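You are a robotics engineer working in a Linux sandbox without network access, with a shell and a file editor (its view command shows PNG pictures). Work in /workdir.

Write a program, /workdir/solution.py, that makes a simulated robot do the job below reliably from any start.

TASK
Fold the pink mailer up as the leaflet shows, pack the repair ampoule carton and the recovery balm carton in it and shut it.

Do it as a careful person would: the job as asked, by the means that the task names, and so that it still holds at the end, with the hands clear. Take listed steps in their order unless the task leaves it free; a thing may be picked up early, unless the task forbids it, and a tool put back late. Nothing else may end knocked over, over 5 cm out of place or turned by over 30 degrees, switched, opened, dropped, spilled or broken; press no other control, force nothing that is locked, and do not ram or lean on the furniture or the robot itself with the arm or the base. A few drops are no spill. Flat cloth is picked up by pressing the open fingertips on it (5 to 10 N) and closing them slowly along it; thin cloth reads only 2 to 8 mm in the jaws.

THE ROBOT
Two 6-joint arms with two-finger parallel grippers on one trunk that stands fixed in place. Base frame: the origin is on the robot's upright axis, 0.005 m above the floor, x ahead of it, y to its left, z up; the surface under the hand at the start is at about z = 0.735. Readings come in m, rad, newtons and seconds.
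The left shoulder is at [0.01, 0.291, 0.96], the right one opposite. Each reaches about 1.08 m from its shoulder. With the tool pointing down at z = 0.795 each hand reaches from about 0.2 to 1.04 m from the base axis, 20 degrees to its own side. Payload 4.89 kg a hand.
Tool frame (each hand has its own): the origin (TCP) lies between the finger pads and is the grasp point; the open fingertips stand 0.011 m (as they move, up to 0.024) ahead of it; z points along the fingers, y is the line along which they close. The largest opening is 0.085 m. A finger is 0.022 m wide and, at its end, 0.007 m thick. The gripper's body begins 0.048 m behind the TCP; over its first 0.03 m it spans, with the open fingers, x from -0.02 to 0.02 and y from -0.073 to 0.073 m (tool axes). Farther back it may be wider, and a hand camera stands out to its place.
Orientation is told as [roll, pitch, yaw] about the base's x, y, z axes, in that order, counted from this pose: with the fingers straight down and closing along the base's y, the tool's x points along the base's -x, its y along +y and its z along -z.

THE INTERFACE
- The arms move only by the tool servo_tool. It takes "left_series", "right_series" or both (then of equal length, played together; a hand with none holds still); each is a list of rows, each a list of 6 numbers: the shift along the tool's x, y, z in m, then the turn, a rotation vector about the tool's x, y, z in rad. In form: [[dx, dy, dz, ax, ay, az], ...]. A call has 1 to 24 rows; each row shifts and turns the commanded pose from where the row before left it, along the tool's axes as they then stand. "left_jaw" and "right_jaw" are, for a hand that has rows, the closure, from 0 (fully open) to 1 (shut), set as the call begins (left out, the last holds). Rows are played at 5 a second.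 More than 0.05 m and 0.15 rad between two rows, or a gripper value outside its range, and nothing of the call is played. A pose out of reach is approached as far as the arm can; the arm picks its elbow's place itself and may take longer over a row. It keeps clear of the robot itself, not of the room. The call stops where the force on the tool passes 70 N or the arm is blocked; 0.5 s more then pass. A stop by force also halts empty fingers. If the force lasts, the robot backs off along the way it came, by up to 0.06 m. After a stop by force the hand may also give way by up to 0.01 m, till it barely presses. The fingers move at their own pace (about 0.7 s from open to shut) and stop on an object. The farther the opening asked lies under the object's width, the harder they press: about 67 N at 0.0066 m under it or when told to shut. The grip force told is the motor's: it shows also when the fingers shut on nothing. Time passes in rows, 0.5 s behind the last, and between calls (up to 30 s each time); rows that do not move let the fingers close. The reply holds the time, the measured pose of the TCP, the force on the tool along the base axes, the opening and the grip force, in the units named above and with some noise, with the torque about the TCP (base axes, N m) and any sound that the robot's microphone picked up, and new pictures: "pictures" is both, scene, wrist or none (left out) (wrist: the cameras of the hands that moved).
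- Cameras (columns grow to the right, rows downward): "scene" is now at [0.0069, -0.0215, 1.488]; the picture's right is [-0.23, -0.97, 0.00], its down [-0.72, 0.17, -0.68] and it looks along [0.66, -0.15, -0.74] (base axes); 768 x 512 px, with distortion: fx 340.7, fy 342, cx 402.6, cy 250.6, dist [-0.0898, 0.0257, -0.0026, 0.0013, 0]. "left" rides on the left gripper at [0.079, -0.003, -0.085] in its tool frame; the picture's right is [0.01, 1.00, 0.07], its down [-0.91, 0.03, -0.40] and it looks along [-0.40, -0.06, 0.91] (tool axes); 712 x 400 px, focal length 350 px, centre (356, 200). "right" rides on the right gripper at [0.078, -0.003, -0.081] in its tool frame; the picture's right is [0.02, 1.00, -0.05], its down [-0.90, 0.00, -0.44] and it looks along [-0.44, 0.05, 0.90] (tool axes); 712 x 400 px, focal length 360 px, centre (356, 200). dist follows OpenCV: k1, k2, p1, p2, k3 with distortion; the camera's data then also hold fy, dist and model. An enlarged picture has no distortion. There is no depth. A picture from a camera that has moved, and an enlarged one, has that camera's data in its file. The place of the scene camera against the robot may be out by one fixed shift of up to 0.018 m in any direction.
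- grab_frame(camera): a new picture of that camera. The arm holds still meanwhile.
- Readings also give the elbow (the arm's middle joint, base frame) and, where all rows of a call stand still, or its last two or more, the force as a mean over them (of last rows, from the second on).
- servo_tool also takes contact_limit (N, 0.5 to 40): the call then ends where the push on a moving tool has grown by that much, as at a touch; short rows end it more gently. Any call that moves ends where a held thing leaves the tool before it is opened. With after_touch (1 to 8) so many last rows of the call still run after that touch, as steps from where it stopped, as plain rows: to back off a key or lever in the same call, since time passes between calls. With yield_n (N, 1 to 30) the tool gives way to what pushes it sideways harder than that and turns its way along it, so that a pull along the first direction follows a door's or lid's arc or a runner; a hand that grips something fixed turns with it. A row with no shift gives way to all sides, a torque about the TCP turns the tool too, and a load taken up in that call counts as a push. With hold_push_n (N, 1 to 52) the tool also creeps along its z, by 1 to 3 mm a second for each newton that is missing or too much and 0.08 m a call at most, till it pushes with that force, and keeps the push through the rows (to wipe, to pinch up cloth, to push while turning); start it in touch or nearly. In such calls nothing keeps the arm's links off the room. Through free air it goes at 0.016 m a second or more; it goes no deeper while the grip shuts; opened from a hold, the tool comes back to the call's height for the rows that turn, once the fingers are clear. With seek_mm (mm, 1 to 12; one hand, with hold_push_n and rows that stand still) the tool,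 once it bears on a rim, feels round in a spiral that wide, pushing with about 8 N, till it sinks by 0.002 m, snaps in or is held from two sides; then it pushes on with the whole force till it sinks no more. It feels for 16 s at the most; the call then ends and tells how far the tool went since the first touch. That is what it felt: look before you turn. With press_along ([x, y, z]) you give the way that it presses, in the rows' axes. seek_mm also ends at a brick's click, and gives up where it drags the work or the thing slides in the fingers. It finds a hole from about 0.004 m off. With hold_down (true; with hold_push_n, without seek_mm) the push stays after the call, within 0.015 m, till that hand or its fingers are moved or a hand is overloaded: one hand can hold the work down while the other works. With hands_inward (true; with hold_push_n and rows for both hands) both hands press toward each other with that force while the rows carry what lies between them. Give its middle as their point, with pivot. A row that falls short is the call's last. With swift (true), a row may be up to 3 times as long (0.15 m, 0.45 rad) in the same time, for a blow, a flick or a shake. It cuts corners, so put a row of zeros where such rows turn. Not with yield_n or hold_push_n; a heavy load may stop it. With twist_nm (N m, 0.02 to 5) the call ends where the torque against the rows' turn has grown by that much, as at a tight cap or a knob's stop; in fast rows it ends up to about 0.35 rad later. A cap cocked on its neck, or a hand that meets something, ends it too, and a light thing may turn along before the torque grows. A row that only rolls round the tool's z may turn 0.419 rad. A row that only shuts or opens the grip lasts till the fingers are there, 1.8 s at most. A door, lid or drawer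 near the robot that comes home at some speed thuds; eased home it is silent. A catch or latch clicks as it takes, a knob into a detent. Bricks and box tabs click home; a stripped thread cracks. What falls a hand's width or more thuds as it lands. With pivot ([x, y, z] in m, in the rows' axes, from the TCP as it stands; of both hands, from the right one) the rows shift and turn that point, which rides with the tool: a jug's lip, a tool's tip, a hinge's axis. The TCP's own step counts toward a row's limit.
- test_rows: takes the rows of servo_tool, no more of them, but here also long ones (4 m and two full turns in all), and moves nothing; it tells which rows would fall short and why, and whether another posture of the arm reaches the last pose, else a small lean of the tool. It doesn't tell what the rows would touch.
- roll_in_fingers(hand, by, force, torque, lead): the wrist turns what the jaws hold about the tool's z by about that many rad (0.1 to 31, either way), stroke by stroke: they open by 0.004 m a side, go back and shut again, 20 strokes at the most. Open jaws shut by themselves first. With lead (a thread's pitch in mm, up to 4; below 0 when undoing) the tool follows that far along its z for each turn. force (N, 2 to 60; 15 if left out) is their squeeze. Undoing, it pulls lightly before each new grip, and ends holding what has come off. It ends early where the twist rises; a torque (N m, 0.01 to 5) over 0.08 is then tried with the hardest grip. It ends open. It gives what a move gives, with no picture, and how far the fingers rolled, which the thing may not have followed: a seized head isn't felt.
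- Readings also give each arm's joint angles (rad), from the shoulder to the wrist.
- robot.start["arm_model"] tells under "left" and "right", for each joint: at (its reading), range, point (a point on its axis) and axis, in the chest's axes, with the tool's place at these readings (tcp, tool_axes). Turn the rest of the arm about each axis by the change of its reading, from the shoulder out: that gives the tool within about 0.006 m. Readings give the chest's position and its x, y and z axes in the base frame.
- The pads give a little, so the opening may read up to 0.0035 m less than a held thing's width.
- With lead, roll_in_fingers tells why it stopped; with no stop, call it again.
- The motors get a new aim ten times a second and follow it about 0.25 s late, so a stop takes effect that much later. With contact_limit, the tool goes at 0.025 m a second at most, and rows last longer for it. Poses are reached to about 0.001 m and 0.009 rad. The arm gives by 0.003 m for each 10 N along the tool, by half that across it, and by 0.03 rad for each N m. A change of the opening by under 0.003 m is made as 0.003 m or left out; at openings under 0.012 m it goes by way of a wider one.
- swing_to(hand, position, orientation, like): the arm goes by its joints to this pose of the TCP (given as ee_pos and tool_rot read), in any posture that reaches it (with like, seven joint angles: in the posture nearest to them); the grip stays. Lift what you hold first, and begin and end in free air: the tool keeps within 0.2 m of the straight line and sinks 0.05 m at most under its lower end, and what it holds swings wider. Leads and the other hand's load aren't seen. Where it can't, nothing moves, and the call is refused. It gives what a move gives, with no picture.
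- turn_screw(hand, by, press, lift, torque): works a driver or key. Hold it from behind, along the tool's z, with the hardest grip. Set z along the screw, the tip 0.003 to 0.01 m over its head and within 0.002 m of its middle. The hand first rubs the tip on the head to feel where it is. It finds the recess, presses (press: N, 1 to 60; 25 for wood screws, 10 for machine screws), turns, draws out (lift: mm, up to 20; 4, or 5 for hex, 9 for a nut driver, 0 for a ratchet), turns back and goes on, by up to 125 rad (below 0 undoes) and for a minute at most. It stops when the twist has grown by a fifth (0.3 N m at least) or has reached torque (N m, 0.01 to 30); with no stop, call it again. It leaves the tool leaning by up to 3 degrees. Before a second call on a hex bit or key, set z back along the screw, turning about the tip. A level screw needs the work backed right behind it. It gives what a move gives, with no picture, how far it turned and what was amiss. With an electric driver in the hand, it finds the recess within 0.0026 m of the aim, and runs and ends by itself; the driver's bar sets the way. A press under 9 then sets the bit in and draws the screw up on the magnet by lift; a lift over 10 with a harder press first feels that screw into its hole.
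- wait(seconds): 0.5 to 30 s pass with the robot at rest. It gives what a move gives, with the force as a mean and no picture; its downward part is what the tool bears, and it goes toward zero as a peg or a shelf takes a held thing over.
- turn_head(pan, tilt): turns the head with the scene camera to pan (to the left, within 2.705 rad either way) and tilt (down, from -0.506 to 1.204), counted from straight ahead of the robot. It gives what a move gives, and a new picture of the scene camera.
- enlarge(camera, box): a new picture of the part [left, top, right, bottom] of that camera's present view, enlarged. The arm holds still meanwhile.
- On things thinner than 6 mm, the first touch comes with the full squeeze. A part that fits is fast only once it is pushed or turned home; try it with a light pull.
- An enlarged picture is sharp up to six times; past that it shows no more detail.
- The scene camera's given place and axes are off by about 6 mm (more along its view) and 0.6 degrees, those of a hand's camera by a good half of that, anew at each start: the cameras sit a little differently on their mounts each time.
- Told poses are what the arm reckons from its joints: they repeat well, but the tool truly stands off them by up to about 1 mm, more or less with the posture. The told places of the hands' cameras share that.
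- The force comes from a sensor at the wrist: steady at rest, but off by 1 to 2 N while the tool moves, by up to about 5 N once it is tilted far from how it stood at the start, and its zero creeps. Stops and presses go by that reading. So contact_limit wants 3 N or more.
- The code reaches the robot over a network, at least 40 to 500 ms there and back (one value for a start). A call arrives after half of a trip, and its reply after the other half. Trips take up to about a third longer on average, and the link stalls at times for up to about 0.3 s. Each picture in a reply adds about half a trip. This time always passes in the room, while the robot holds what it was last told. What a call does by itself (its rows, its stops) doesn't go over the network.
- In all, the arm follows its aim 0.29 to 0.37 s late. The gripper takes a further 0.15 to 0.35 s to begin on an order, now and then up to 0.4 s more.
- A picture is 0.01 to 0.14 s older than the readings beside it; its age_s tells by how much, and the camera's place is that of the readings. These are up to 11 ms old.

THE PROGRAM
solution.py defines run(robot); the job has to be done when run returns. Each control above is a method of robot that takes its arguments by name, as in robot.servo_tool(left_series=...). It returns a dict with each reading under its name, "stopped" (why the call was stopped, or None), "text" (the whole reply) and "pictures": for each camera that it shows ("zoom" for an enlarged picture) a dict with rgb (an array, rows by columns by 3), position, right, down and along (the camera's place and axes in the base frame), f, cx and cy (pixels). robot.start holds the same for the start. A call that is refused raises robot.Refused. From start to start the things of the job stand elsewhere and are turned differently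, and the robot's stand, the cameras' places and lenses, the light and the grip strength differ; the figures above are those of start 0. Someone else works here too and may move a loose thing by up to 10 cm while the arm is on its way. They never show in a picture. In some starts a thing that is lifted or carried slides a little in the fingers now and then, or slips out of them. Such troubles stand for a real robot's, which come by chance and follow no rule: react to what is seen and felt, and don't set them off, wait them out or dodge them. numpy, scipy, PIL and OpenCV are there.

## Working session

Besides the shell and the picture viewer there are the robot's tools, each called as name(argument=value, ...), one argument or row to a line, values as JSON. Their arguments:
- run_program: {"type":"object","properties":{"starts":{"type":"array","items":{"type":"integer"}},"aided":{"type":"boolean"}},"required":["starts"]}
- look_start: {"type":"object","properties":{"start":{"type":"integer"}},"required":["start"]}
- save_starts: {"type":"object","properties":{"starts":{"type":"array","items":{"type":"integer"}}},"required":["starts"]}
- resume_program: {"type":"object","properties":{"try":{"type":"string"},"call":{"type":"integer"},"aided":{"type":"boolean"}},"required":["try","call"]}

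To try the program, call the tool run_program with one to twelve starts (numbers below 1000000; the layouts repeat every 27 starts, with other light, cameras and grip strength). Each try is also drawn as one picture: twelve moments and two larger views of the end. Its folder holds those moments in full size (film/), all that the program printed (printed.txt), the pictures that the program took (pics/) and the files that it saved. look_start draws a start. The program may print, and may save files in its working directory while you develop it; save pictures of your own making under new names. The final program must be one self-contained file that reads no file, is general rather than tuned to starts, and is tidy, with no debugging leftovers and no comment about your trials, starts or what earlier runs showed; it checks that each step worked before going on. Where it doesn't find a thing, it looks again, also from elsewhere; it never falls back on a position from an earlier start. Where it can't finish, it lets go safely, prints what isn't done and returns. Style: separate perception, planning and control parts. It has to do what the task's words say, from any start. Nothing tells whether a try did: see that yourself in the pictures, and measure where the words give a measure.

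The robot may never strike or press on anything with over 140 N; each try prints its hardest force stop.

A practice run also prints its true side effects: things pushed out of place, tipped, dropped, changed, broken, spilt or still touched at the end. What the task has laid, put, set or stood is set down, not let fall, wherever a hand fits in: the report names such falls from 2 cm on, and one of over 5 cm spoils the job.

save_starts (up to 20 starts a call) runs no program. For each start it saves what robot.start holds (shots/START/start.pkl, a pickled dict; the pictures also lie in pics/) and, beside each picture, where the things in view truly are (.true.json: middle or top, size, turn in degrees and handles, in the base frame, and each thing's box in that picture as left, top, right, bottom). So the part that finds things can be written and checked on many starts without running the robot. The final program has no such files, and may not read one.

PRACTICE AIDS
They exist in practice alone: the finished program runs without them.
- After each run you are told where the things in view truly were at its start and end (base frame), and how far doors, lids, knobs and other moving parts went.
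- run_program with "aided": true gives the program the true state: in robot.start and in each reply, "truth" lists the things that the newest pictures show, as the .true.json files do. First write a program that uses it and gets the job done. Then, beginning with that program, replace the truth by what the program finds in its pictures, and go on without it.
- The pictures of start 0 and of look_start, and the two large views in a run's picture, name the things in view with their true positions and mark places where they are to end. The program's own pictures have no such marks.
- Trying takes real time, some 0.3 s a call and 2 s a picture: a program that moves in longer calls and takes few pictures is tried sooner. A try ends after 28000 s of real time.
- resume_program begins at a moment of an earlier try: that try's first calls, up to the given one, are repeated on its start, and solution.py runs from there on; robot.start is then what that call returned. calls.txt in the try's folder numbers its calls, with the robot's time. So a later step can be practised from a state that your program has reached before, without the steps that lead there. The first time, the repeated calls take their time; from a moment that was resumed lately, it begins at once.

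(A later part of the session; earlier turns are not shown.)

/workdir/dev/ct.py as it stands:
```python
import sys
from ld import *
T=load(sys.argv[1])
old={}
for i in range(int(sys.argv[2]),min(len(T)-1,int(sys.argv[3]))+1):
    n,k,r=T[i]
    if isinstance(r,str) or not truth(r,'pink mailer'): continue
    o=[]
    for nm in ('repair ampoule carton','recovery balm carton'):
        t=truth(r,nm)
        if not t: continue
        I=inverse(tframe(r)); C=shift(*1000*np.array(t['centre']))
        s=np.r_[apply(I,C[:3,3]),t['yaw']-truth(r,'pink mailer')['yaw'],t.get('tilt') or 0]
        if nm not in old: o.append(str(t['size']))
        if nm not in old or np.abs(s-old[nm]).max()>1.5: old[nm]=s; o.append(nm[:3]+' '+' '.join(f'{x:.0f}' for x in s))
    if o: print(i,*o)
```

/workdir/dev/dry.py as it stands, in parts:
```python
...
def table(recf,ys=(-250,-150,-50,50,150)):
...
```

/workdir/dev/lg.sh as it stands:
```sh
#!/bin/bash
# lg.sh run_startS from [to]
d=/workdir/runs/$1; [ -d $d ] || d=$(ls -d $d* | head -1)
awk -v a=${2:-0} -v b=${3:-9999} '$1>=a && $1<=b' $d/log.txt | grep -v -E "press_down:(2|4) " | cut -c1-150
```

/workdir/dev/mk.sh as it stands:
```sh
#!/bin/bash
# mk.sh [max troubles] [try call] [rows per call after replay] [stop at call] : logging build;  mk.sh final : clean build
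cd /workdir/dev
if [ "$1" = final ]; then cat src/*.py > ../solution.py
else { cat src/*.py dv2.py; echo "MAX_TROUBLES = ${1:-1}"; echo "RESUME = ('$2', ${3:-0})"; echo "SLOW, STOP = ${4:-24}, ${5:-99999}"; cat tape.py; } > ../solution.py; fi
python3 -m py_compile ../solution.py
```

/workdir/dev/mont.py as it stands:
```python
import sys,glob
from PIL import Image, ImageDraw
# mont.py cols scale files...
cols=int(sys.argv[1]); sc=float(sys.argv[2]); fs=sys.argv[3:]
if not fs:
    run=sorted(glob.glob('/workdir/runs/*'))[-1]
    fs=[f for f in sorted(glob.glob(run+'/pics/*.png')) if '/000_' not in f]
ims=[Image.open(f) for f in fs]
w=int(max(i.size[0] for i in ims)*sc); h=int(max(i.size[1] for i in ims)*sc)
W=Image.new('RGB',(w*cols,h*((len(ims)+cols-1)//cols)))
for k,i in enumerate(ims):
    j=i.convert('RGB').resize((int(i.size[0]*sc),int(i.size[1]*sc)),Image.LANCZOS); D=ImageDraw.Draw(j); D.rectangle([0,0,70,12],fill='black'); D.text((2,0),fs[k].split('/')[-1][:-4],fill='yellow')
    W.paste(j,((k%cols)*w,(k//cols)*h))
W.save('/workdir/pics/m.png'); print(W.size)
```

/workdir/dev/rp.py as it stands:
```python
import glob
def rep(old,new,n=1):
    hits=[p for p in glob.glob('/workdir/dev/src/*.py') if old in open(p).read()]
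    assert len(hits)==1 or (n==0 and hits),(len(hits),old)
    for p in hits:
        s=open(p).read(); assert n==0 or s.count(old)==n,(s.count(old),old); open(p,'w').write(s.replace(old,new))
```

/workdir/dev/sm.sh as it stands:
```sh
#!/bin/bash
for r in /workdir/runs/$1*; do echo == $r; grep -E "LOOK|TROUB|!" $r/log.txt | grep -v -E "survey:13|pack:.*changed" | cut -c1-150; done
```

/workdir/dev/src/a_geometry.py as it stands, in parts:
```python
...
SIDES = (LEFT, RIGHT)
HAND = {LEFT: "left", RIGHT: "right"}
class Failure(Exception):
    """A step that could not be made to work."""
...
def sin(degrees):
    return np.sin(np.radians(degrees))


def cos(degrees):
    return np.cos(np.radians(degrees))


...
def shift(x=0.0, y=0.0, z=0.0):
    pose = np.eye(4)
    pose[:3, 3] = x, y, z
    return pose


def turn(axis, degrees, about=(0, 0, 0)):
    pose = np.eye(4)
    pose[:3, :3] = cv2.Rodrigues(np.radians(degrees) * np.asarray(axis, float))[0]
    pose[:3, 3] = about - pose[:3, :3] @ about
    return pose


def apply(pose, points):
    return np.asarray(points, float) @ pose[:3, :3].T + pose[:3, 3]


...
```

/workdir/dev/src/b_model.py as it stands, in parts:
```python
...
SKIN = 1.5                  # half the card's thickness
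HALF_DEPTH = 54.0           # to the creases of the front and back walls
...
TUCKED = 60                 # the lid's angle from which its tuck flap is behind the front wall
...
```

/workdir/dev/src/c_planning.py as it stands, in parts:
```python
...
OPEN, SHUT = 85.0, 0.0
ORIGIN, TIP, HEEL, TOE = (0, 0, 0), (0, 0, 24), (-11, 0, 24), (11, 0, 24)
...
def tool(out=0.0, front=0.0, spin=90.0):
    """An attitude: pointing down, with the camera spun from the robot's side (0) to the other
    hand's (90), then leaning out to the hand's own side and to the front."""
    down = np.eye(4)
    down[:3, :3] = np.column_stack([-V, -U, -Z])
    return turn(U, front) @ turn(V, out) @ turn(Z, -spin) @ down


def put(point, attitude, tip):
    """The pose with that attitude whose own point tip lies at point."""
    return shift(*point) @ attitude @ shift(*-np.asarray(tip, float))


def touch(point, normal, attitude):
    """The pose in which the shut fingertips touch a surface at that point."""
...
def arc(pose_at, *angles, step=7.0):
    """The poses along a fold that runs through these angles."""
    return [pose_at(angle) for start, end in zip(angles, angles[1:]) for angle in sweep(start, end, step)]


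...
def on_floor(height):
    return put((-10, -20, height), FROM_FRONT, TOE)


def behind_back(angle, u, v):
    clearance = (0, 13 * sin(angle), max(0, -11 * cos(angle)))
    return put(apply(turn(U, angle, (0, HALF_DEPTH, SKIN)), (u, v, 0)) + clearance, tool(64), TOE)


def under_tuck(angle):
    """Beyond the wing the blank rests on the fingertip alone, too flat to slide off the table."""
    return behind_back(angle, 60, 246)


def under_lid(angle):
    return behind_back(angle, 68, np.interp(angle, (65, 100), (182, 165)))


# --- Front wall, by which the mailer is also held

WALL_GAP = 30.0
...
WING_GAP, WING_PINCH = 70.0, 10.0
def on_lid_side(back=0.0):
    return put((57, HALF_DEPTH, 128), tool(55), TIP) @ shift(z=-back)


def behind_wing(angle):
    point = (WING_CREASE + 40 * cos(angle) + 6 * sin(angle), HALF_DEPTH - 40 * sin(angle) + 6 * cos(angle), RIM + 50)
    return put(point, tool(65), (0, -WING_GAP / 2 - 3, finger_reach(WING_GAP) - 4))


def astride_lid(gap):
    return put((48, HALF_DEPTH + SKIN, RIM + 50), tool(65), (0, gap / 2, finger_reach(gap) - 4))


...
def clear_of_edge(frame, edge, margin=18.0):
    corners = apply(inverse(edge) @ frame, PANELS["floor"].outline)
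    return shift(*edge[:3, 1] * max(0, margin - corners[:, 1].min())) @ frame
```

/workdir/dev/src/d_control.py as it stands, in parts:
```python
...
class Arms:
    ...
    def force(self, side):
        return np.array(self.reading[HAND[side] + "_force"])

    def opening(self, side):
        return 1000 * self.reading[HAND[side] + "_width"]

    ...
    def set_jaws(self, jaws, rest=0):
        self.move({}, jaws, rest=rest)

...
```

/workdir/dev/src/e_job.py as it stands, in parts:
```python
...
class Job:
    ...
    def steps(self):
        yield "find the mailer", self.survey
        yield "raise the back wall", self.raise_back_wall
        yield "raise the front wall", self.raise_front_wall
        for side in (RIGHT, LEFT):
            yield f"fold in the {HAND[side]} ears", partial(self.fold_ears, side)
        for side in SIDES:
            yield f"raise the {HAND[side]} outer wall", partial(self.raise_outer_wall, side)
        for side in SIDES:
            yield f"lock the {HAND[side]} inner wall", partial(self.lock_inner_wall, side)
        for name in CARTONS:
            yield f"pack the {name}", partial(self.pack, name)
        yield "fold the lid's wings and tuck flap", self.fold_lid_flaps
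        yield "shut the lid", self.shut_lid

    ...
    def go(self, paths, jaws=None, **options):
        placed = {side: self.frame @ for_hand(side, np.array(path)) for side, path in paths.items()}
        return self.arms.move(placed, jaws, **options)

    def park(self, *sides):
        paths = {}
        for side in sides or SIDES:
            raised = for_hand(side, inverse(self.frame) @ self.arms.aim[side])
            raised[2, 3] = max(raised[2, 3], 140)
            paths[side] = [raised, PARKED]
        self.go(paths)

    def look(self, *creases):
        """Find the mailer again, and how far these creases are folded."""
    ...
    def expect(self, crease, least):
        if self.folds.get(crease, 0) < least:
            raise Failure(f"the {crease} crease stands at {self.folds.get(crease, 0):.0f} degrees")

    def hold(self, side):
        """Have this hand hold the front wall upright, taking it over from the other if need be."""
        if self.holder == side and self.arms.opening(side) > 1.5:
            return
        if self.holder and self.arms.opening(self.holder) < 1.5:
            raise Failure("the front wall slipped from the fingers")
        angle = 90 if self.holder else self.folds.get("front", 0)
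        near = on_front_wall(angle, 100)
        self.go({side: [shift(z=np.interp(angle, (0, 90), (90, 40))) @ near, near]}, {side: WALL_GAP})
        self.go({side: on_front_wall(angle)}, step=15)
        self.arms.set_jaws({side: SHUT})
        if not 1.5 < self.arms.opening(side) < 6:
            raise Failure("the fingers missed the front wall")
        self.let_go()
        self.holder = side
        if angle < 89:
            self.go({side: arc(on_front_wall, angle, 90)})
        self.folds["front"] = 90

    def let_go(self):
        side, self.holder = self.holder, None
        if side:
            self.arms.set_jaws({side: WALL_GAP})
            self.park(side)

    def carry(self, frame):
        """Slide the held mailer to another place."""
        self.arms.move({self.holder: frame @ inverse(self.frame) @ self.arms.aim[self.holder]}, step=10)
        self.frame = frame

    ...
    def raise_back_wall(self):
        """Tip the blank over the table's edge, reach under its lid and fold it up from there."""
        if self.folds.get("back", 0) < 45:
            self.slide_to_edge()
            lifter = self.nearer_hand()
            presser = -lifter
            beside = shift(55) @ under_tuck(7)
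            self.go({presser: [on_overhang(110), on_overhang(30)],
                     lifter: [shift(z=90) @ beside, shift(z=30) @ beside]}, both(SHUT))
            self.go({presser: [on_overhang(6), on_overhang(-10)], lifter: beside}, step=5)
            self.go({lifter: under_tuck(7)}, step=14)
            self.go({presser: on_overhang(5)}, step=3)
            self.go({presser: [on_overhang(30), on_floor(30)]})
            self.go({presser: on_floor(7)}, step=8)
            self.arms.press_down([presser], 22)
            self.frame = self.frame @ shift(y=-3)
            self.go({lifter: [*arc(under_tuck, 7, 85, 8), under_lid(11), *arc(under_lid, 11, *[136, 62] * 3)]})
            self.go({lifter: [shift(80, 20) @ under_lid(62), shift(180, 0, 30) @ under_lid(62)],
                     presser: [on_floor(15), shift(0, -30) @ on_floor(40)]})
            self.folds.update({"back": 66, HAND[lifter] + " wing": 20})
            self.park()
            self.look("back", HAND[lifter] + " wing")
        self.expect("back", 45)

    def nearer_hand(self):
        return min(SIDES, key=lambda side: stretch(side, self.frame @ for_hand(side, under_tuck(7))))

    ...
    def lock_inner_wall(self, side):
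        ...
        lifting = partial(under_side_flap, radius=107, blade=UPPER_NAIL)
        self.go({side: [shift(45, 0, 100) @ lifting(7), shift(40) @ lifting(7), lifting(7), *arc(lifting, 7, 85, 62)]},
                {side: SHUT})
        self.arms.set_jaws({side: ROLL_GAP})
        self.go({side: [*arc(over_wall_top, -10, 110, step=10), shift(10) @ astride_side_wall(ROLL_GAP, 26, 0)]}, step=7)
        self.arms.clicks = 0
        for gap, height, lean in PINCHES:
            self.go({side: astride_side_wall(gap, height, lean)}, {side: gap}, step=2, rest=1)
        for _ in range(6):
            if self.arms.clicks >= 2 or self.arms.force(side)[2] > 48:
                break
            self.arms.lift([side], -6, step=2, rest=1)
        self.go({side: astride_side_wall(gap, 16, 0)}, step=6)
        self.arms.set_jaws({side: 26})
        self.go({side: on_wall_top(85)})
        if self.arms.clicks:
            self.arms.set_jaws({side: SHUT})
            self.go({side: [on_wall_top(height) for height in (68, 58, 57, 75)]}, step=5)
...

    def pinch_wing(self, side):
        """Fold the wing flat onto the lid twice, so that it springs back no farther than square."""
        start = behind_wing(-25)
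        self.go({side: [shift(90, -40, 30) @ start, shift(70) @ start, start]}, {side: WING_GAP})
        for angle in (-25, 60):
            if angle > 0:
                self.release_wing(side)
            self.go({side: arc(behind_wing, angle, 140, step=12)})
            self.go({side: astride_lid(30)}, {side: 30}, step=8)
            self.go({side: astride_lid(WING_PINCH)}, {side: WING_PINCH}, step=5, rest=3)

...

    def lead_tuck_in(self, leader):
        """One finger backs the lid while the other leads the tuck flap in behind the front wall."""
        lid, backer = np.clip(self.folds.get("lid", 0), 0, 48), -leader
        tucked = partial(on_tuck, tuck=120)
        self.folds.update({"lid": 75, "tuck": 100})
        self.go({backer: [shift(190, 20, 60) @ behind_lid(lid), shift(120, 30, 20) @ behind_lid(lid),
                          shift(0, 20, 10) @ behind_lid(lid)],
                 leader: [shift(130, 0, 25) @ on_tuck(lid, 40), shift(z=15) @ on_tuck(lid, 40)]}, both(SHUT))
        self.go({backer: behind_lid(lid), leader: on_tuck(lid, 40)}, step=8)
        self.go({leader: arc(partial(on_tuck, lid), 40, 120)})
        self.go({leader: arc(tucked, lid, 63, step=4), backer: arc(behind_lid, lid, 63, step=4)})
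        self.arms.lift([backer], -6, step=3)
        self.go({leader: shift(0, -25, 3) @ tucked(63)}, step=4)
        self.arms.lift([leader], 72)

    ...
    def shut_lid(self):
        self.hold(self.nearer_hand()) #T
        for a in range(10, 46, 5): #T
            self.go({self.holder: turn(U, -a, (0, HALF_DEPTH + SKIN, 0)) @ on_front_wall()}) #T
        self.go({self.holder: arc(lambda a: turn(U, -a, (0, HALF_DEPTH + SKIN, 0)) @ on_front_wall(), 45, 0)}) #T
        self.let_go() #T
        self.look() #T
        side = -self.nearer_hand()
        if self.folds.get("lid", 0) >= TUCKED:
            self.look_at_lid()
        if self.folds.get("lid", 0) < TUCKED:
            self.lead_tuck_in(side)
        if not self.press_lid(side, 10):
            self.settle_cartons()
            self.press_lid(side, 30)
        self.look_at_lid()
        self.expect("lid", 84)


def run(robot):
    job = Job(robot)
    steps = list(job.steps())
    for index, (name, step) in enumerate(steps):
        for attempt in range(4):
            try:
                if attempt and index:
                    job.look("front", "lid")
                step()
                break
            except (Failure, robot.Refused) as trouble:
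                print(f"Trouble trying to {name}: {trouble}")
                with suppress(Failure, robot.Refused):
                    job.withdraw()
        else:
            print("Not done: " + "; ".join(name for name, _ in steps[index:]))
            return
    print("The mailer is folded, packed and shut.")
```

```bash
cd /workdir/dev; ./lg.sh 043 261 299; python3 ct.py 043_start1 260 299; python3 mont.py 2 0.9 $(ls ../runs/043_start1/pics/*.png | tail -2)
```

```text
261 lead_tuck_in:12 l1,0,8 w0 r1,-1,0 w0 L=72 TF=103 @-1,8,1 y2.8 
262 lead_tuck_in:13 r1,-1,0 w0  @-1,8,1 y3.1 
263 press_lid:2 r1,-1,0 w0 L=75 @-1,8,1 y2.8 
264 press_lid:3 r1,-1,4 w0 L=78 TF=99 @0,8,1 y2.7 !STOP row 10 (right hand): the force on the tool changed by as mu
265 press_lid:5 r1,-1,-1 w0  @0,8,1 y2.7 
266 park:6 l1,0,1 w0 r1,0,-1 w0  @0,8,1 y2.8 
267 LOOK lid:76 tuck:100  @0,1,1 y-0.6
268 ttle_cartons:2 l1,1,4 w0 r2,0,0 w0  @0,1,1 y-0.6 
269 ttle_cartons:3 l-7,1,4 w0 r10,-1,-1 w0 L=74 @1,8,20 y-0.5 t21 
270 ttle_cartons:3 l1,1,4 w0 r1,-1,0 w0  @1,2,1 y-0.9 
271 park:6 l1,0,1 w0 r0,-1,0 w0  @1,2,1 y-0.7 
272 LOOK   @0,1,1 y-0.8
273 press_lid:2 r1,0,0 w0  @0,1,1 y-0.8 
274 press_lid:3 r1,-1,0 w0 L=82 @0,0,1 y-0.8 !STOP row 12 (right hand): the force on the tool changed by as mu
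275 press_lid:5 r1,-1,-1 w0  @0,0,1 y-0.8 
276 park:6 l1,0,1 w0 r1,0,0 w0  @-1,0,1 y-0.8 
277 LOOK   @0,1,1 y-0.7
278 look_at_lid:2 l0,0,4 w85  @0,1,1 y-0.6 
280 park:6 l1,0,1 w85  @0,1,1 y-0.7 
280 LOOK LID 82 true 80.6
280 TROUBLE the lid crease stands at 82 degrees
260 [0.049, 0.096, 0.019] rep -28 0 13 1 0 [0.042, 0.101, 0.019] rec 46 -1 13 1 0
269 rep -29 8 11 0 21 rec 45 6 12 0 21
270 rep -29 4 13 1 0 rec 45 1 13 0 0
274 rec 39 2 13 0 0
(1382, 460)
```

View /workdir/pics/m.png

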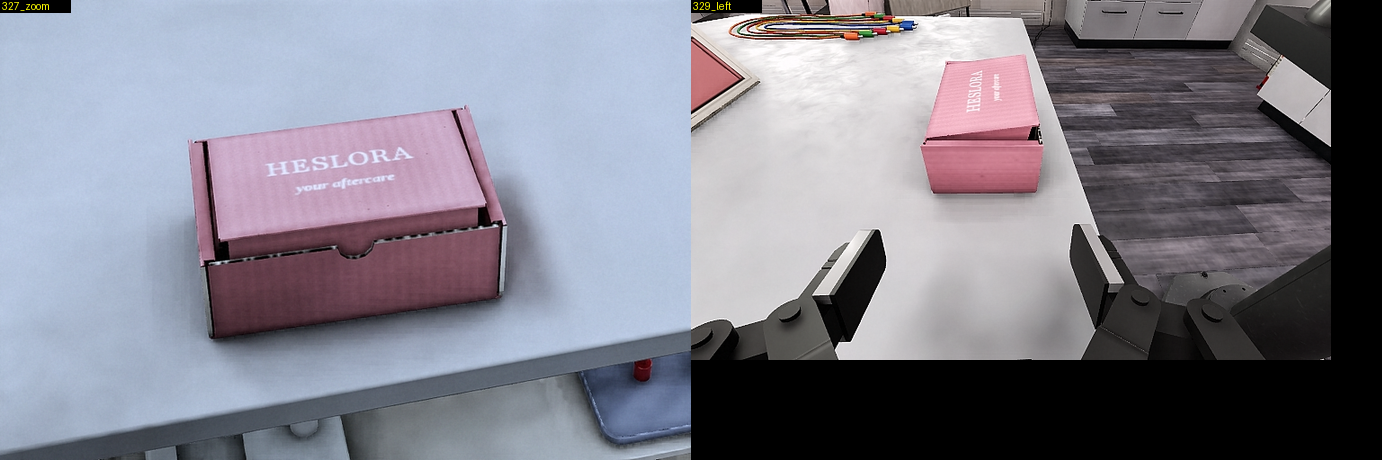

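```bash
cd /workdir/dev; sed -i '/#T$/d' src/e_job.py; python3 - <<'E'
from rp import rep
s=open('src/e_job.py').read()
a=s.index('    def pinch_wing(self, side):'); b=s.index('    def lead_tuck_in(')
s=s[:a]+'''    def fold_tuck(self):
        """One hand keeps the lid upright while the other folds its tuck flap."""
        side = self.nearer_hand()
        creasing = partial(on_tuck, 0, attitude=tool(55, spin=0))
        self.go({side: on_lid_side(85), -side: [shift(150, -20) @ creasing(-25), shift(110) @ creasing(-25)]},
                {side: WALL_GAP, -side: SHUT})
        self.go({side: on_lid_side()}, step=15)
        self.pinch(side, "lid")
        self.go({-side: [creasing(-25), *arc(creasing, -25, 121, 122, 40, step=12), shift(200, 0, 10) @ creasing(40)]})
        self.arms.set_jaws({side: WALL_GAP})
        self.go({side: on_lid_side(85)})
        self.folds["tuck"] = 60
        self.park()
        self.look("tuck")
        self.expect("tuck", 35)

    def fold_wing(self, side):
        """Fold the wing flat onto the lid twice, so that it springs back no farther than square."""
        name, start = HAND[side] + " wing", behind_wing(-25)
        self.hold(-side)
        self.go({side: [shift(90, -40, 30) @ start, shift(70) @ start, start]}, {side: WING_GAP})
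        for angle in (-25, 60):
            self.go({side: arc(behind_wing, angle, 140, step=12)})
            self.go({side: astride_lid(30)}, {side: 30}, step=8)
            self.go({side: astride_lid(WING_PINCH)}, {side: WING_PINCH}, step=5, rest=3)
            self.arms.set_jaws({side: WING_GAP})
            self.go({side: arc(behind_wing, 135, 60, step=13)})
        self.go({side: shift(90, 0, 30) @ behind_wing(60)})
        self.folds[name] = 95
        self.park(side)
        self.look(name)
        self.expect(name, 65)

'''+s[b:]
open('src/e_job.py','w').write(s)
rep('''        self.arms.set_jaws({side: SHUT})
        if not 1.5 < self.arms.opening(side) < 6:
            raise Failure("the fingers missed the front wall")
''','''        self.pinch(side, "front wall")
''')
rep('''    def hold(self, side):''','''    def pinch(self, side, name):
        self.arms.set_jaws({side: SHUT})
        if not 1.5 < self.arms.opening(side) < 6:
            raise Failure(f"the fingers missed the {name}")

    def hold(self, side):''')
rep('''        yield "fold the lid's wings and tuck flap", self.fold_lid_flaps
''','''        yield "fold the tuck flap", self.fold_tuck
        for side in SIDES:
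            yield f"fold the lid's {HAND[side]} wing", partial(self.fold_wing, side)
''')
rep('''        side = -self.nearer_hand()
        if self.folds.get("lid", 0) >= TUCKED:''','''        if self.holder:
            self.carry(clear_of_edge(self.frame, self.edge))
            self.let_go()
            self.look()
        side = -self.nearer_hand()
        if self.folds.get("lid", 0) >= TUCKED:''')
rep('self.arms.force(side)[2] > 48','self.arms.force(side)[2] > 60')
rep('''        for _ in range(6):
            if self.arms.clicks >= 2''','''        for _ in range(8):
            if self.arms.clicks >= 2''')
s=open('src/c_planning.py').read()
a=s.index('def behind_back('); b=s.index('# --- Front wall')
s=s[:a]+'''def under_tuck(angle):
    """Beyond the wing the blank rests on the fingertip alone, too flat to slide off the table."""
    raised = turn(U, angle, (0, HALF_DEPTH, SKIN))
    return touch(apply(raised, (60, 246, 0)), -raised[:3, 2], tool(64))


'''+s[b:]
open('src/c_planning.py','w').write(s)
rep('''            self.go({lifter: [*arc(under_tuck, 7, 85, 8), under_lid(11), *arc(under_lid, 11, *[136, 62] * 3)]})
            self.go({lifter: [shift(80, 20) @ under_lid(62), shift(180, 0, 30) @ under_lid(62)],
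                     presser: [on_floor(15), shift(0, -30) @ on_floor(40)]})
            self.folds.update({"back": 66, HAND[lifter] + " wing": 20})
            self.park()
            self.look("back", HAND[lifter] + " wing")
''','''            self.go({lifter: arc(under_tuck, 7, 141, 66, 141, 66, 141, 60)})
            self.go({lifter: [shift(60) @ under_tuck(60), shift(180) @ under_tuck(60)],
                     presser: [on_floor(15), shift(0, -30) @ on_floor(40)]})
            self.folds["back"] = 65
            self.park()
            self.look("back")
''')
rep('job.look("front", "lid")','job.look("front", "back")')
E
python3 - <<'E'
from ld import *
def behind_back(angle, u, v):
    clearance = (0, 13 * sin(angle), max(0, -11 * cos(angle)))
    return put(apply(turn(U, angle, (0, HALF_DEPTH, SKIN)), (u, v, 0)) + clearance, tool(64), TOE)
for a in (7,40,90,140): print(a, under_tuck(a)[:3,3], behind_back(a,60,246)[:3,3])
E
./mk.sh 0
```

```text
7 [ 86.39 247.45  23.58] [ 86.39 246.34  24.04]
40 [ 86.39 208.54 124.4 ] [ 86.39 210.4  124.4 ]
90 [ 81.57  62.   204.02] [ 86.39  68.5  194.13]
140 [ 76.75 -85.62 146.47] [ 86.39 -83.76 135.12]
```

run_program(
  starts=[1,11,2,3],
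  aided=true,
)

```text
start 1: the program ran to its end; ended at 640 s after 273 calls; force stops 0; side effects: none; picture: runs/044_start1/film.png
truly, at the start (base frame, m): pink mailer middle [0.778, 0.111, 0.744], turned -73.0 degrees; repair ampoule carton middle [0.782, 0.454, 0.752], turned -56.0 degrees; pink mailer inside top [0.782, 0.112, 0.745], turned -73.0 degrees; recovery balm carton middle [0.91, -0.185, 0.752], turned -84.0 degrees; pink mailer left front ear middle [0.666, 0.193, 0.744], turned to -0.0 degrees (shut 90.0, open 0.0); pink mailer left inner wall middle [0.724, 0.294, 0.744], turned to 0.0 degrees (shut 90.0, open 0.0); pink mailer left wall top middle [0.734, 0.262, 0.744], turned to 0.0 degrees (shut 90.0, open 0.0); pink mailer left outer wall middle [0.744, 0.228, 0.744], turned to -0.0 degrees (shut 90.0, open 0.0); pink mailer front wall middle [0.697, 0.086, 0.744], turned to 0.0 degrees (shut 90.0, open 0.0)
truly, at the end (base frame, m): pink mailer middle [0.71, 0.032, 0.744], turned -52.0 degrees; repair ampoule carton middle [0.69, 0.064, 0.755], turned -53.0 degrees; pink mailer inside top [0.713, 0.034, 0.745], turned -52.0 degrees; recovery balm carton middle [0.73, 0.008, 0.755], turned -53.0 degrees; pink mailer left lid wing middle [0.684, 0.109, 0.857], turned to 95.6 degrees (shut 90.0, open 0.0); pink mailer right wall top middle [0.764, -0.038, 0.807], turned to 88.5 degrees (shut 90.0, open 0.0); pink mailer right front ear middle [0.74, -0.056, 0.774], turned to 89.5 degrees (shut 90.0, open 0.0); pink mailer right lid wing middle [0.778, -0.014, 0.857], turned to 95.7 degrees (shut 90.0, open 0.0); pink mailer left wall top middle [0.657, 0.101, 0.807], turned to 93.3 degrees (shut 90.0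, open 0.0); pink mailer right outer wall middle [0.766, -0.041, 0.775], turned to 89.6 degrees (shut 90.0, open 0.0); pink mailer left front ear middle [0.633, 0.083, 0.774], turned to 89.5 degrees (shut 90.0, open 0.0); pink mailer left outer wall middle [0.655, 0.104, 0.775], turned to 89.6 degrees (shut 90.0, open 0.0); pink mailer right inner wall middle [0.761, -0.035, 0.776], turned to 90.9 degrees (shut 90.0, open 0.0); pink mailer left inner wall middle [0.659, 0.098, 0.775], turned to 86.0 degrees (shut 90.0, open 0.0); pink mailer tuck flap middle [0.725, 0.043, 0.922], turned to 61.6 degrees (shut 90.0, open 0.0); pink mailer front wall middle [0.667, -0.001, 0.775], turned to 90.0 degrees (shut 90.0, open 0.0)
truly, parts that move: pink mailer left front ear turns from 90 (shut) to 0 (open) degrees: -0 at the start, -0 to 142.2 on the way, 89.5 at the end; pink mailer left inner wall turns from 90 (shut) to 0 (open) degrees: 0 at the start, -0.2 to 98.7 on the way, 86 at the end; pink mailer left wall top turns from 90 (shut) to 0 (open) degrees: 0 at the start, -0.2 to 98 on the way, 93.3 at the end; pink mailer left outer wall turns from 90 (shut) to 0 (open) degrees: -0 at the start, -0.1 to 92.5 on the way, 89.6 at the end; pink mailer front wall turns from 90 (shut) to 0 (open) degrees: 0 at the start, -3.3 to 90.1 on the way, 90 at the end; pink mailer right wall top turns from 90 (shut) to 0 (open) degrees: 0 at the start, 0 to 98.6 on the way, 88.5 at the end; pink mailer right outer wall turns from 90 (shut) to 0 (open) degrees: -0 at the start, -0.1 to 92.5 on the way, 89.6 at the end; pink mailer right inner wall turns from 90 (shut) to 0 (open) degrees: 0 at the start, 0 to 98.9 on the way, 90.9 at the end
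Trouble trying to shut the lid: the lid crease stands at 8 degrees
at call 273

start 11: the program ran to its end; ended at 131 s after 61 calls; force stops 0; side effects: none; picture: runs/044_start11/film.png
truly, at the start (base frame, m): pink mailer middle [0.668, 0.162, 0.75], turned -51.0 degrees; repair ampoule carton middle [0.653, 0.434, 0.758], turned -43.0 degrees; pink mailer inside top [0.671, 0.165, 0.752], turned -51.0 degrees; recovery balm carton middle [0.777, -0.161, 0.758], turned -92.0 degrees; pink mailer left inner wall middle [0.547, 0.311, 0.75], turned to 0.0 degrees (shut 90.0, open 0.0); pink mailer right front ear middle [0.673, 0.023, 0.75], turned to -0.0 degrees (shut 90.0, open 0.0); pink mailer left wall top middle [0.568, 0.284, 0.75], turned to 0.0 degrees (shut 90.0, open 0.0); pink mailer left outer wall middle [0.59, 0.257, 0.75], turned to -0.0 degrees (shut 90.0, open 0.0); pink mailer right inner wall middle [0.788, 0.014, 0.75], turned to 0.0 degrees (shut 90.0, open 0.0); pink mailer right wall top middle [0.767, 0.04, 0.75], turned to 0.0 degrees (shut 90.0, open 0.0); pink mailer left front ear middle [0.532, 0.196, 0.75], turned to -0.0 degrees (shut 90.0, open 0.0); pink mailer left back ear middle [0.663, 0.302, 0.75], turned to 0.0 degrees (shut 90.0, open 0.0); pink mailer right outer wall middle [0.745, 0.067, 0.75], turned to -0.0 degrees (shut 90.0, open 0.0); pink mailer front wall middle [0.601, 0.109, 0.75], turned to 0.0 degrees (shut 90.0, open 0.0); pink mailer left lid wing middle [0.734, 0.349, 0.75], turned to 0.0 degrees (shut 90.0, open 0.0); pink mailer back wall middle [0.734, 0.216, 0.75], turned to -0.0 degrees (shut 90.0, open 0.0)
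truly, at the end (base frame, m): pink mailer middle [0.645, 0.085, 0.75], turned -70.0 degrees; repair ampoule carton middle [0.653, 0.434, 0.758], turned -43.0 degrees; pink mailer inside top [0.649, 0.087, 0.752], turned -70.0 degrees; recovery balm carton middle [0.777, -0.161, 0.758], turned -92.0 degrees; pink mailer left inner wall middle [0.581, 0.266, 0.75], turned to -0.1 degrees (shut 90.0, open 0.0); pink mailer left wall top middle [0.593, 0.233, 0.75], turned to 0.0 degrees (shut 90.0, open 0.0); pink mailer right front ear middle [0.608, -0.046, 0.766], turned to 0.3 degrees (shut 90.0, open 0.0); pink mailer right inner wall middle [0.71, -0.095, 0.75], turned to 0.0 degrees (shut 90.0, open 0.0); pink mailer left lid wing middle [0.72, 0.221, 0.848], turned to 0.9 degrees (shut 90.0, open 0.0); pink mailer left outer wall middle [0.604, 0.201, 0.75], turned to 0.1 degrees (shut 90.0, open 0.0); pink mailer right wall top middle [0.698, -0.063, 0.75], turned to 0.1 degrees (shut 90.0, open 0.0); pink mailer left front ear middle [0.533, 0.163, 0.766], turned to 0.1 degrees (shut 90.0, open 0.0); pink mailer left back ear middle [0.674, 0.214, 0.776], turned to 0.0 degrees (shut 90.0, open 0.0); pink mailer right outer wall middle [0.686, -0.03, 0.75], turned to 0.0 degrees (shut 90.0, open 0.0); pink mailer right back ear middle [0.749, 0.004, 0.776], turned to 0.0 degrees (shut 90.0, open 0.0); pink mailer right lid wing middle [0.789, 0.027, 0.848], turned to 0.0 degrees (shut 90.0, open 0.0)
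truly, parts that move: pink mailer left inner wall turns from 90 (shut) to 0 (open) degrees: 0 at the start, -0.1 to 0 on the way, -0.1 at the end; pink mailer right front ear turns from 90 (shut) to 0 (open) degrees: -0 at the start, -0 to 0.3 on the way, 0.3 at the end; pink mailer left wall top turns from 90 (shut) to 0 (open) degrees: 0 at the start, 0 to 0.1 on the way, 0 at the end; pink mailer left outer wall turns from 90 (shut) to 0 (open) degrees: -0 at the start, -0.1 to 0.1 on the way, 0.1 at the end; pink mailer right inner wall turns from 90 (shut) to 0 (open) degrees: 0 at the start, 0 to 0 on the way, 0 at the end; pink mailer right wall top turns from 90 (shut) to 0 (open) degrees: 0 at the start, 0 to 0.1 on the way, 0.1 at the end; pink mailer left front ear turns from 90 (shut) to 0 (open) degrees: -0 at the start, -0 to 0.1 on the way, 0.1 at the end; pink mailer left back ear turns from 90 (shut) to 0 (open) degrees: 0 at the start, 0 to 0 on the way, 0 at the end
Trouble trying to raise the front wall: the front crease stands at 33 degrees
at call 61

start 2: the program ran to its end; ended at 602 s after 282 calls; force stops 0; side effects: care ampoules broken; picture: runs/044_start2/film.png
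truly, at the start (base frame, m): pink mailer middle [0.715, -0.109, 0.75], turned -99.0 degrees; repair ampoule carton middle [0.79, 0.272, 0.758], turned -100.0 degrees; pink mailer inside top [0.719, -0.11, 0.752], turned -99.0 degrees; recovery balm carton middle [0.767, -0.42, 0.758], turned -106.0 degrees; pink mailer right inner wall middle [0.685, -0.298, 0.75], turned to 0.0 degrees (shut 90.0, open 0.0); pink mailer right wall top middle [0.69, -0.264, 0.75], turned to 0.0 degrees (shut 90.0, open 0.0); pink mailer right front ear middle [0.614, -0.206, 0.75], turned to -0.0 degrees (shut 90.0, open 0.0); pink mailer left front ear middle [0.649, 0.014, 0.75], turned to -0.0 degrees (shut 90.0, open 0.0); pink mailer left inner wall middle [0.745, 0.08, 0.75], turned to 0.0 degrees (shut 90.0, open 0.0); pink mailer right outer wall middle [0.696, -0.23, 0.75], turned to -0.0 degrees (shut 90.0, open 0.0); pink mailer left wall top middle [0.739, 0.047, 0.75], turned to 0.0 degrees (shut 90.0, open 0.0); pink mailer left outer wall middle [0.734, 0.012, 0.75], turned to -0.0 degrees (shut 90.0, open 0.0); pink mailer front wall middle [0.631, -0.096, 0.75], turned to 0.0 degrees (shut 90.0, open 0.0); pink mailer right back ear middle [0.781, -0.232, 0.75], turned to 0.0 degrees (shut 90.0, open 0.0); pink mailer left back ear middle [0.815, -0.012, 0.75], turned to 0.0 degrees (shut 90.0, open 0.0); blue plug middle [0.796, -0.555, 0.756], turned -77.0 degrees
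truly, at the end (base frame, m): pink mailer middle [0.63, 0.019, 0.75], turned -116.0 degrees; repair ampoule carton middle [0.652, 0.046, 0.761], turned -114.0 degrees; pink mailer inside top [0.634, 0.018, 0.752], turned -116.0 degrees; recovery balm carton middle [0.621, -0.015, 0.761], turned -117.0 degrees; pink mailer right lid wing middle [0.623, -0.063, 0.866], turned to 95.5 degrees (shut 90.0, open 0.0); pink mailer right wall top middle [0.592, -0.06, 0.814], turned to 86.6 degrees (shut 90.0, open 0.0); pink mailer left lid wing middle [0.69, 0.077, 0.866], turned to 93.9 degrees (shut 90.0, open 0.0); pink mailer left wall top middle [0.668, 0.098, 0.813], turned to 91.4 degrees (shut 90.0, open 0.0); pink mailer right back ear middle [0.619, -0.073, 0.78], turned to 89.5 degrees (shut 90.0, open 0.0); pink mailer right outer wall middle [0.591, -0.063, 0.782], turned to 89.6 degrees (shut 90.0, open 0.0); pink mailer right inner wall middle [0.594, -0.056, 0.783], turned to 92.8 degrees (shut 90.0, open 0.0); pink mailer left front ear middle [0.64, 0.112, 0.781], turned to 89.5 degrees (shut 90.0, open 0.0); pink mailer right front ear middle [0.565, -0.047, 0.781], turned to 89.5 degrees (shut 90.0, open 0.0); pink mailer left outer wall middle [0.669, 0.101, 0.782], turned to 89.6 degrees (shut 90.0, open 0.0); pink mailer left inner wall middle [0.666, 0.095, 0.782], turned to 87.9 degrees (shut 90.0, open 0.0); pink mailer tuck flap middle [0.654, 0.008, 0.93], turned to 63.4 degrees (shut 90.0, open 0.0)
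truly, parts that move: pink mailer right inner wall turns from 90 (shut) to 0 (open) degrees: 0 at the start, 0 to 109.6 on the way, 92.8 at the end; pink mailer right wall top turns from 90 (shut) to 0 (open) degrees: 0 at the start, 0 to 99.1 on the way, 86.6 at the end; pink mailer right front ear turns from 90 (shut) to 0 (open) degrees: -0 at the start, -0 to 143.8 on the way, 89.5 at the end; pink mailer left front ear turns from 90 (shut) to 0 (open) degrees: -0 at the start, -0 to 144.2 on the way, 89.5 at the end; pink mailer left inner wall turns from 90 (shut) to 0 (open) degrees: 0 at the start, 0 to 109.2 on the way, 87.9 at the end; pink mailer right outer wall turns from 90 (shut) to 0 (open) degrees: -0 at the start, -0 to 93.7 on the way, 89.6 at the end; pink mailer left wall top turns from 90 (shut) to 0 (open) degrees: 0 at the start, 0 to 98 on the way, 91.4 at the end; pink mailer left outer wall turns from 90 (shut) to 0 (open) degrees: -0 at the start, -0 to 92.7 on the way, 89.6 at the end
The mailer is folded, packed and shut.

start 3: the program ran to its end; ended at 696 s after 275 calls; force stops 0; side effects: none; picture: runs/044_start3/film.png
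truly, at the start (base frame, m): pink mailer middle [0.779, 0.139, 0.746], turned -48.0 degrees; repair ampoule carton middle [0.829, 0.451, 0.754], turned -64.0 degrees; pink mailer inside top [0.782, 0.141, 0.747], turned -48.0 degrees; recovery balm carton middle [0.928, -0.174, 0.754], turned -89.0 degrees; pink mailer left inner wall middle [0.651, 0.28, 0.746], turned to 0.0 degrees (shut 90.0, open 0.0); pink mailer left wall top middle [0.674, 0.255, 0.746], turned to 0.0 degrees (shut 90.0, open 0.0); pink mailer left outer wall middle [0.697, 0.229, 0.746], turned to -0.0 degrees (shut 90.0, open 0.0); pink mailer left front ear middle [0.642, 0.164, 0.746], turned to -0.0 degrees (shut 90.0, open 0.0); pink mailer left back ear middle [0.767, 0.278, 0.746], turned to 0.0 degrees (shut 90.0, open 0.0); pink mailer front wall middle [0.716, 0.081, 0.746], turned to 0.0 degrees (shut 90.0, open 0.0); pink mailer left lid wing middle [0.836, 0.329, 0.746], turned to 0.0 degrees (shut 90.0, open 0.0); pink mailer back wall middle [0.843, 0.196, 0.746], turned to -0.0 degrees (shut 90.0, open 0.0); pink mailer lid middle [0.905, 0.253, 0.746], turned to -0.0 degrees (shut 90.0, open 0.0)
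truly, at the end (base frame, m): pink mailer middle [0.751, 0.069, 0.746], turned -90.0 degrees; pink mailer left wall top middle [0.75, 0.157, 0.809], turned to 90.3 degrees (shut 90.0, open 0.0); pink mailer right wall top middle [0.751, -0.018, 0.809], turned to 85.1 degrees (shut 90.0, open 0.0); pink mailer right front ear middle [0.721, -0.019, 0.776], turned to 89.5 degrees (shut 90.0, open 0.0); pink mailer left outer wall middle [0.75, 0.16, 0.777], turned to 89.6 degrees (shut 90.0, open 0.0); pink mailer right outer wall middle [0.751, -0.022, 0.777], turned to 89.6 degrees (shut 90.0, open 0.0); pink mailer left inner wall middle [0.75, 0.153, 0.778], turned to 89.1 degrees (shut 90.0, open 0.0); pink mailer right inner wall middle [0.751, -0.015, 0.778], turned to 94.8 degrees (shut 90.0, open 0.0); pink mailer left lid wing middle [0.751, 0.146, 0.783], turned to 97.7 degrees (shut 90.0, open 0.0); pink mailer right lid wing middle [0.753, -0.008, 0.783], turned to 96.5 degrees (shut 90.0, open 0.0); pink mailer lid middle [0.751, 0.069, 0.806], turned to 91.4 degrees (shut 90.0, open 0.0); pink mailer front wall middle [0.696, 0.069, 0.777], turned to 89.3 degrees (shut 90.0, open 0.0); pink mailer tuck flap middle [0.699, 0.069, 0.776], turned to 88.1 degrees (shut 90.0, open 0.0); pink mailer back wall middle [0.804, 0.07, 0.777], turned to 91.1 degrees (shut 90.0, open 0.0); blue plug middle [0.997, -0.364, 0.751], turned 94.0 degrees; blue plug middle [1.0, -0.39, 0.751], turned 92.0 degrees
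truly, parts that move: pink mailer left inner wall turns from 90 (shut) to 0 (open) degrees: 0 at the start, 0 to 110.8 on the way, 89.1 at the end; pink mailer left wall top turns from 90 (shut) to 0 (open) degrees: 0 at the start, 0 to 97.9 on the way, 90.3 at the end; pink mailer left outer wall turns from 90 (shut) to 0 (open) degrees: -0 at the start, -0.1 to 93.6 on the way, 89.6 at the end; pink mailer left front ear turns from 90 (shut) to 0 (open) degrees: -0 at the start, -0 to 143.5 on the way, 89.5 at the end; pink mailer left back ear turns from 90 (shut) to 0 (open) degrees: 0 at the start, 0 to 143.6 on the way, 89.5 at the end; pink mailer front wall turns from 90 (shut) to 0 (open) degrees: 0 at the start, -3.1 to 90.1 on the way, 89.3 at the end; pink mailer left lid wing turns from 90 (shut) to 0 (open) degrees: 0 at the start, 0 to 172 on the way, 97.7 at the end; pink mailer back wall turns from 90 (shut) to 0 (open) degrees: -0 at the start, -0.4 to 110.2 on the way, 91.1 at the end
The mailer is folded, packed and shut.
```

```bash
cd /workdir/dev; ./sm.sh 044 | grep -v "left the tool" | cut -c1-120
```

```text
== /workdir/runs/044_start1
25 LOOK   @1,1,1 y0.5
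45 LOOK back:62 tuck:3  @1,1,1 y0.5
58 LOOK back:56 front:50  @0,4,1 y0.5
65 LOOK front:93  @0,0,1 y0.4
80 LOOK back:49 front:90 rfrontear:102 rbackear:79  @1,0,1 y0.5
95 LOOK back:51 lfrontear:81 lbackear:80  @0,0,1 y0.5
104 LOOK back:51 louter:43  @0,0,1 y0.4
118 LOOK back:53 router:43  @0,0,1 y0.5
143 LOOK back:89 lfrontear:89 lbackear:89 louter:87 router:39 ltop:90 linner:90  @1,0,1 y0.5
167 LOOK rfrontear:89 rbackear:89 router:87 rtop:90 rinner:90  @1,0,1 y1.0
188 LOOK   @0,0,1 y0.4
208 LOOK   @0,0,1 y0.7
218 LOOK tuck:57  @1,0,1 y0.3
235 LOOK lwing:91  @0,0,1 y0.4
254 LOOK rwing:96 tuck:52  @0,0,1 y0.8
258 LOOK   @1,0,1 y0.8
270 LOOK lid:77 tuck:100  @0,0,1 y0.5
273 LOOK LID 8 true None
273 TROUBLE the lid crease stands at 8 degrees
== /workdir/runs/044_start11
24 LOOK   @-1,0,0 y-0.0
33 LOOK   @-1,0,0 y-0.1
49 LOOK back:56 tuck:4  @-1,0,0 y-0.1
61 LOOK front:33  @-1,0,0 y-0.1
61 TROUBLE the front crease stands at 33 degrees
== /workdir/runs/044_start2
23 LOOK   @0,-1,0 y0.2
33 LOOK   @0,-1,0 y0.3
53 LOOK back:63 tuck:3  @0,-1,-1 y0.3
66 LOOK front:51  @0,0,-1 y0.2
73 LOOK front:92  @0,-1,0 y0.1
83 LOOK back:48 rfrontear:96 rbackear:80  @0,-1,0 y0.3
98 LOOK back:50 lfrontear:81 lbackear:80  @0,-2,0 y0.2
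107 LOOK back:52 louter:42  @0,-1,0 y0.2
121 LOOK back:53 router:42  @0,-1,0 y0.1
138 k_inner_wall:24 l-3,-6,25 w10 r-1,0,7 w26 LIW=101 LWT=80 @-5,-1,-1 y-0.1 !heard: click, click
146 LOOK back:89 lid:-4 rwing:-3 lfrontear:89 lbackear:89 louter:88 router:39 ltop:90 linner:90  @0,-1,-1 y0.4
165 k_inner_wall:24 r5,-7,28 w10 RIW=100 RWT=81 @2,0,0 y0.4 !heard: click, click
174 LOOK lid:-1 rfrontear:89 rbackear:89 router:87 rtop:90 rinner:90  @0,-2,-1 y0.1
196 LOOK   @0,-2,-1 y0.6
217 LOOK   @0,-1,-1 y0.6
227 LOOK tuck:60  @0,-1,-1 y1.1
244 LOOK lwing:94  @1,-2,0 y0.7
263 LOOK rwing:91  @1,-1,0 y0.7
267 LOOK   @0,-1,-1 y0.5
279 LOOK lid:74 tuck:100  @32,-115,-1 y-1.9
282 LOOK LID 90 true None
== /workdir/runs/044_start3
24 LOOK   @0,0,1 y0.7
43 LOOK back:64 tuck:4  @0,0,1 y0.7
55 LOOK front:48  @0,1,1 y0.8
62 LOOK back:58 front:92  @0,0,1 y0.7
77 LOOK back:50 rfrontear:102 rbackear:80  @0,0,1 y0.8
92 LOOK back:51 lfrontear:78 lbackear:81  @0,-1,1 y0.7 t1
101 LOOK back:52 louter:43  @0,-1,1 y0.5 t1
115 LOOK back:53 router:44  @0,-1,1 y0.8 t1
134 k_inner_wall:24 l0,-4,33 w10 r0,0,8 w27 LIW=100 LWT=80 @-1,0,1 y1.0 !heard: click, click
142 LOOK back:89 rwing:-3 lfrontear:89 lbackear:89 louter:88 router:39 ltop:90 linner:90  @0,0,1 y1.0
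160 k_inner_wall:24 r4,-5,34 w10 RIW=101 RWT=80 @0,0,1 y0.2 !heard: click, click
169 LOOK lid:-1 rfrontear:89 rbackear:89 router:88 rtop:90 rinner:90  @0,0,1 y1.1
188 LOOK   @0,0,1 y1.3
210 LOOK   @0,0,1 y0.7
220 LOOK tuck:56  @0,-1,1 y0.8
237 LOOK lwing:101 tuck:53  @0,-1,1 y0.9
256 LOOK lwing:97 rwing:89  @0,0,1 y0.6
260 LOOK   @0,0,1 y0.7
272 LOOK lid:76 tuck:100  @1,0,1 y0.4
275 LOOK LID 90 true None
```

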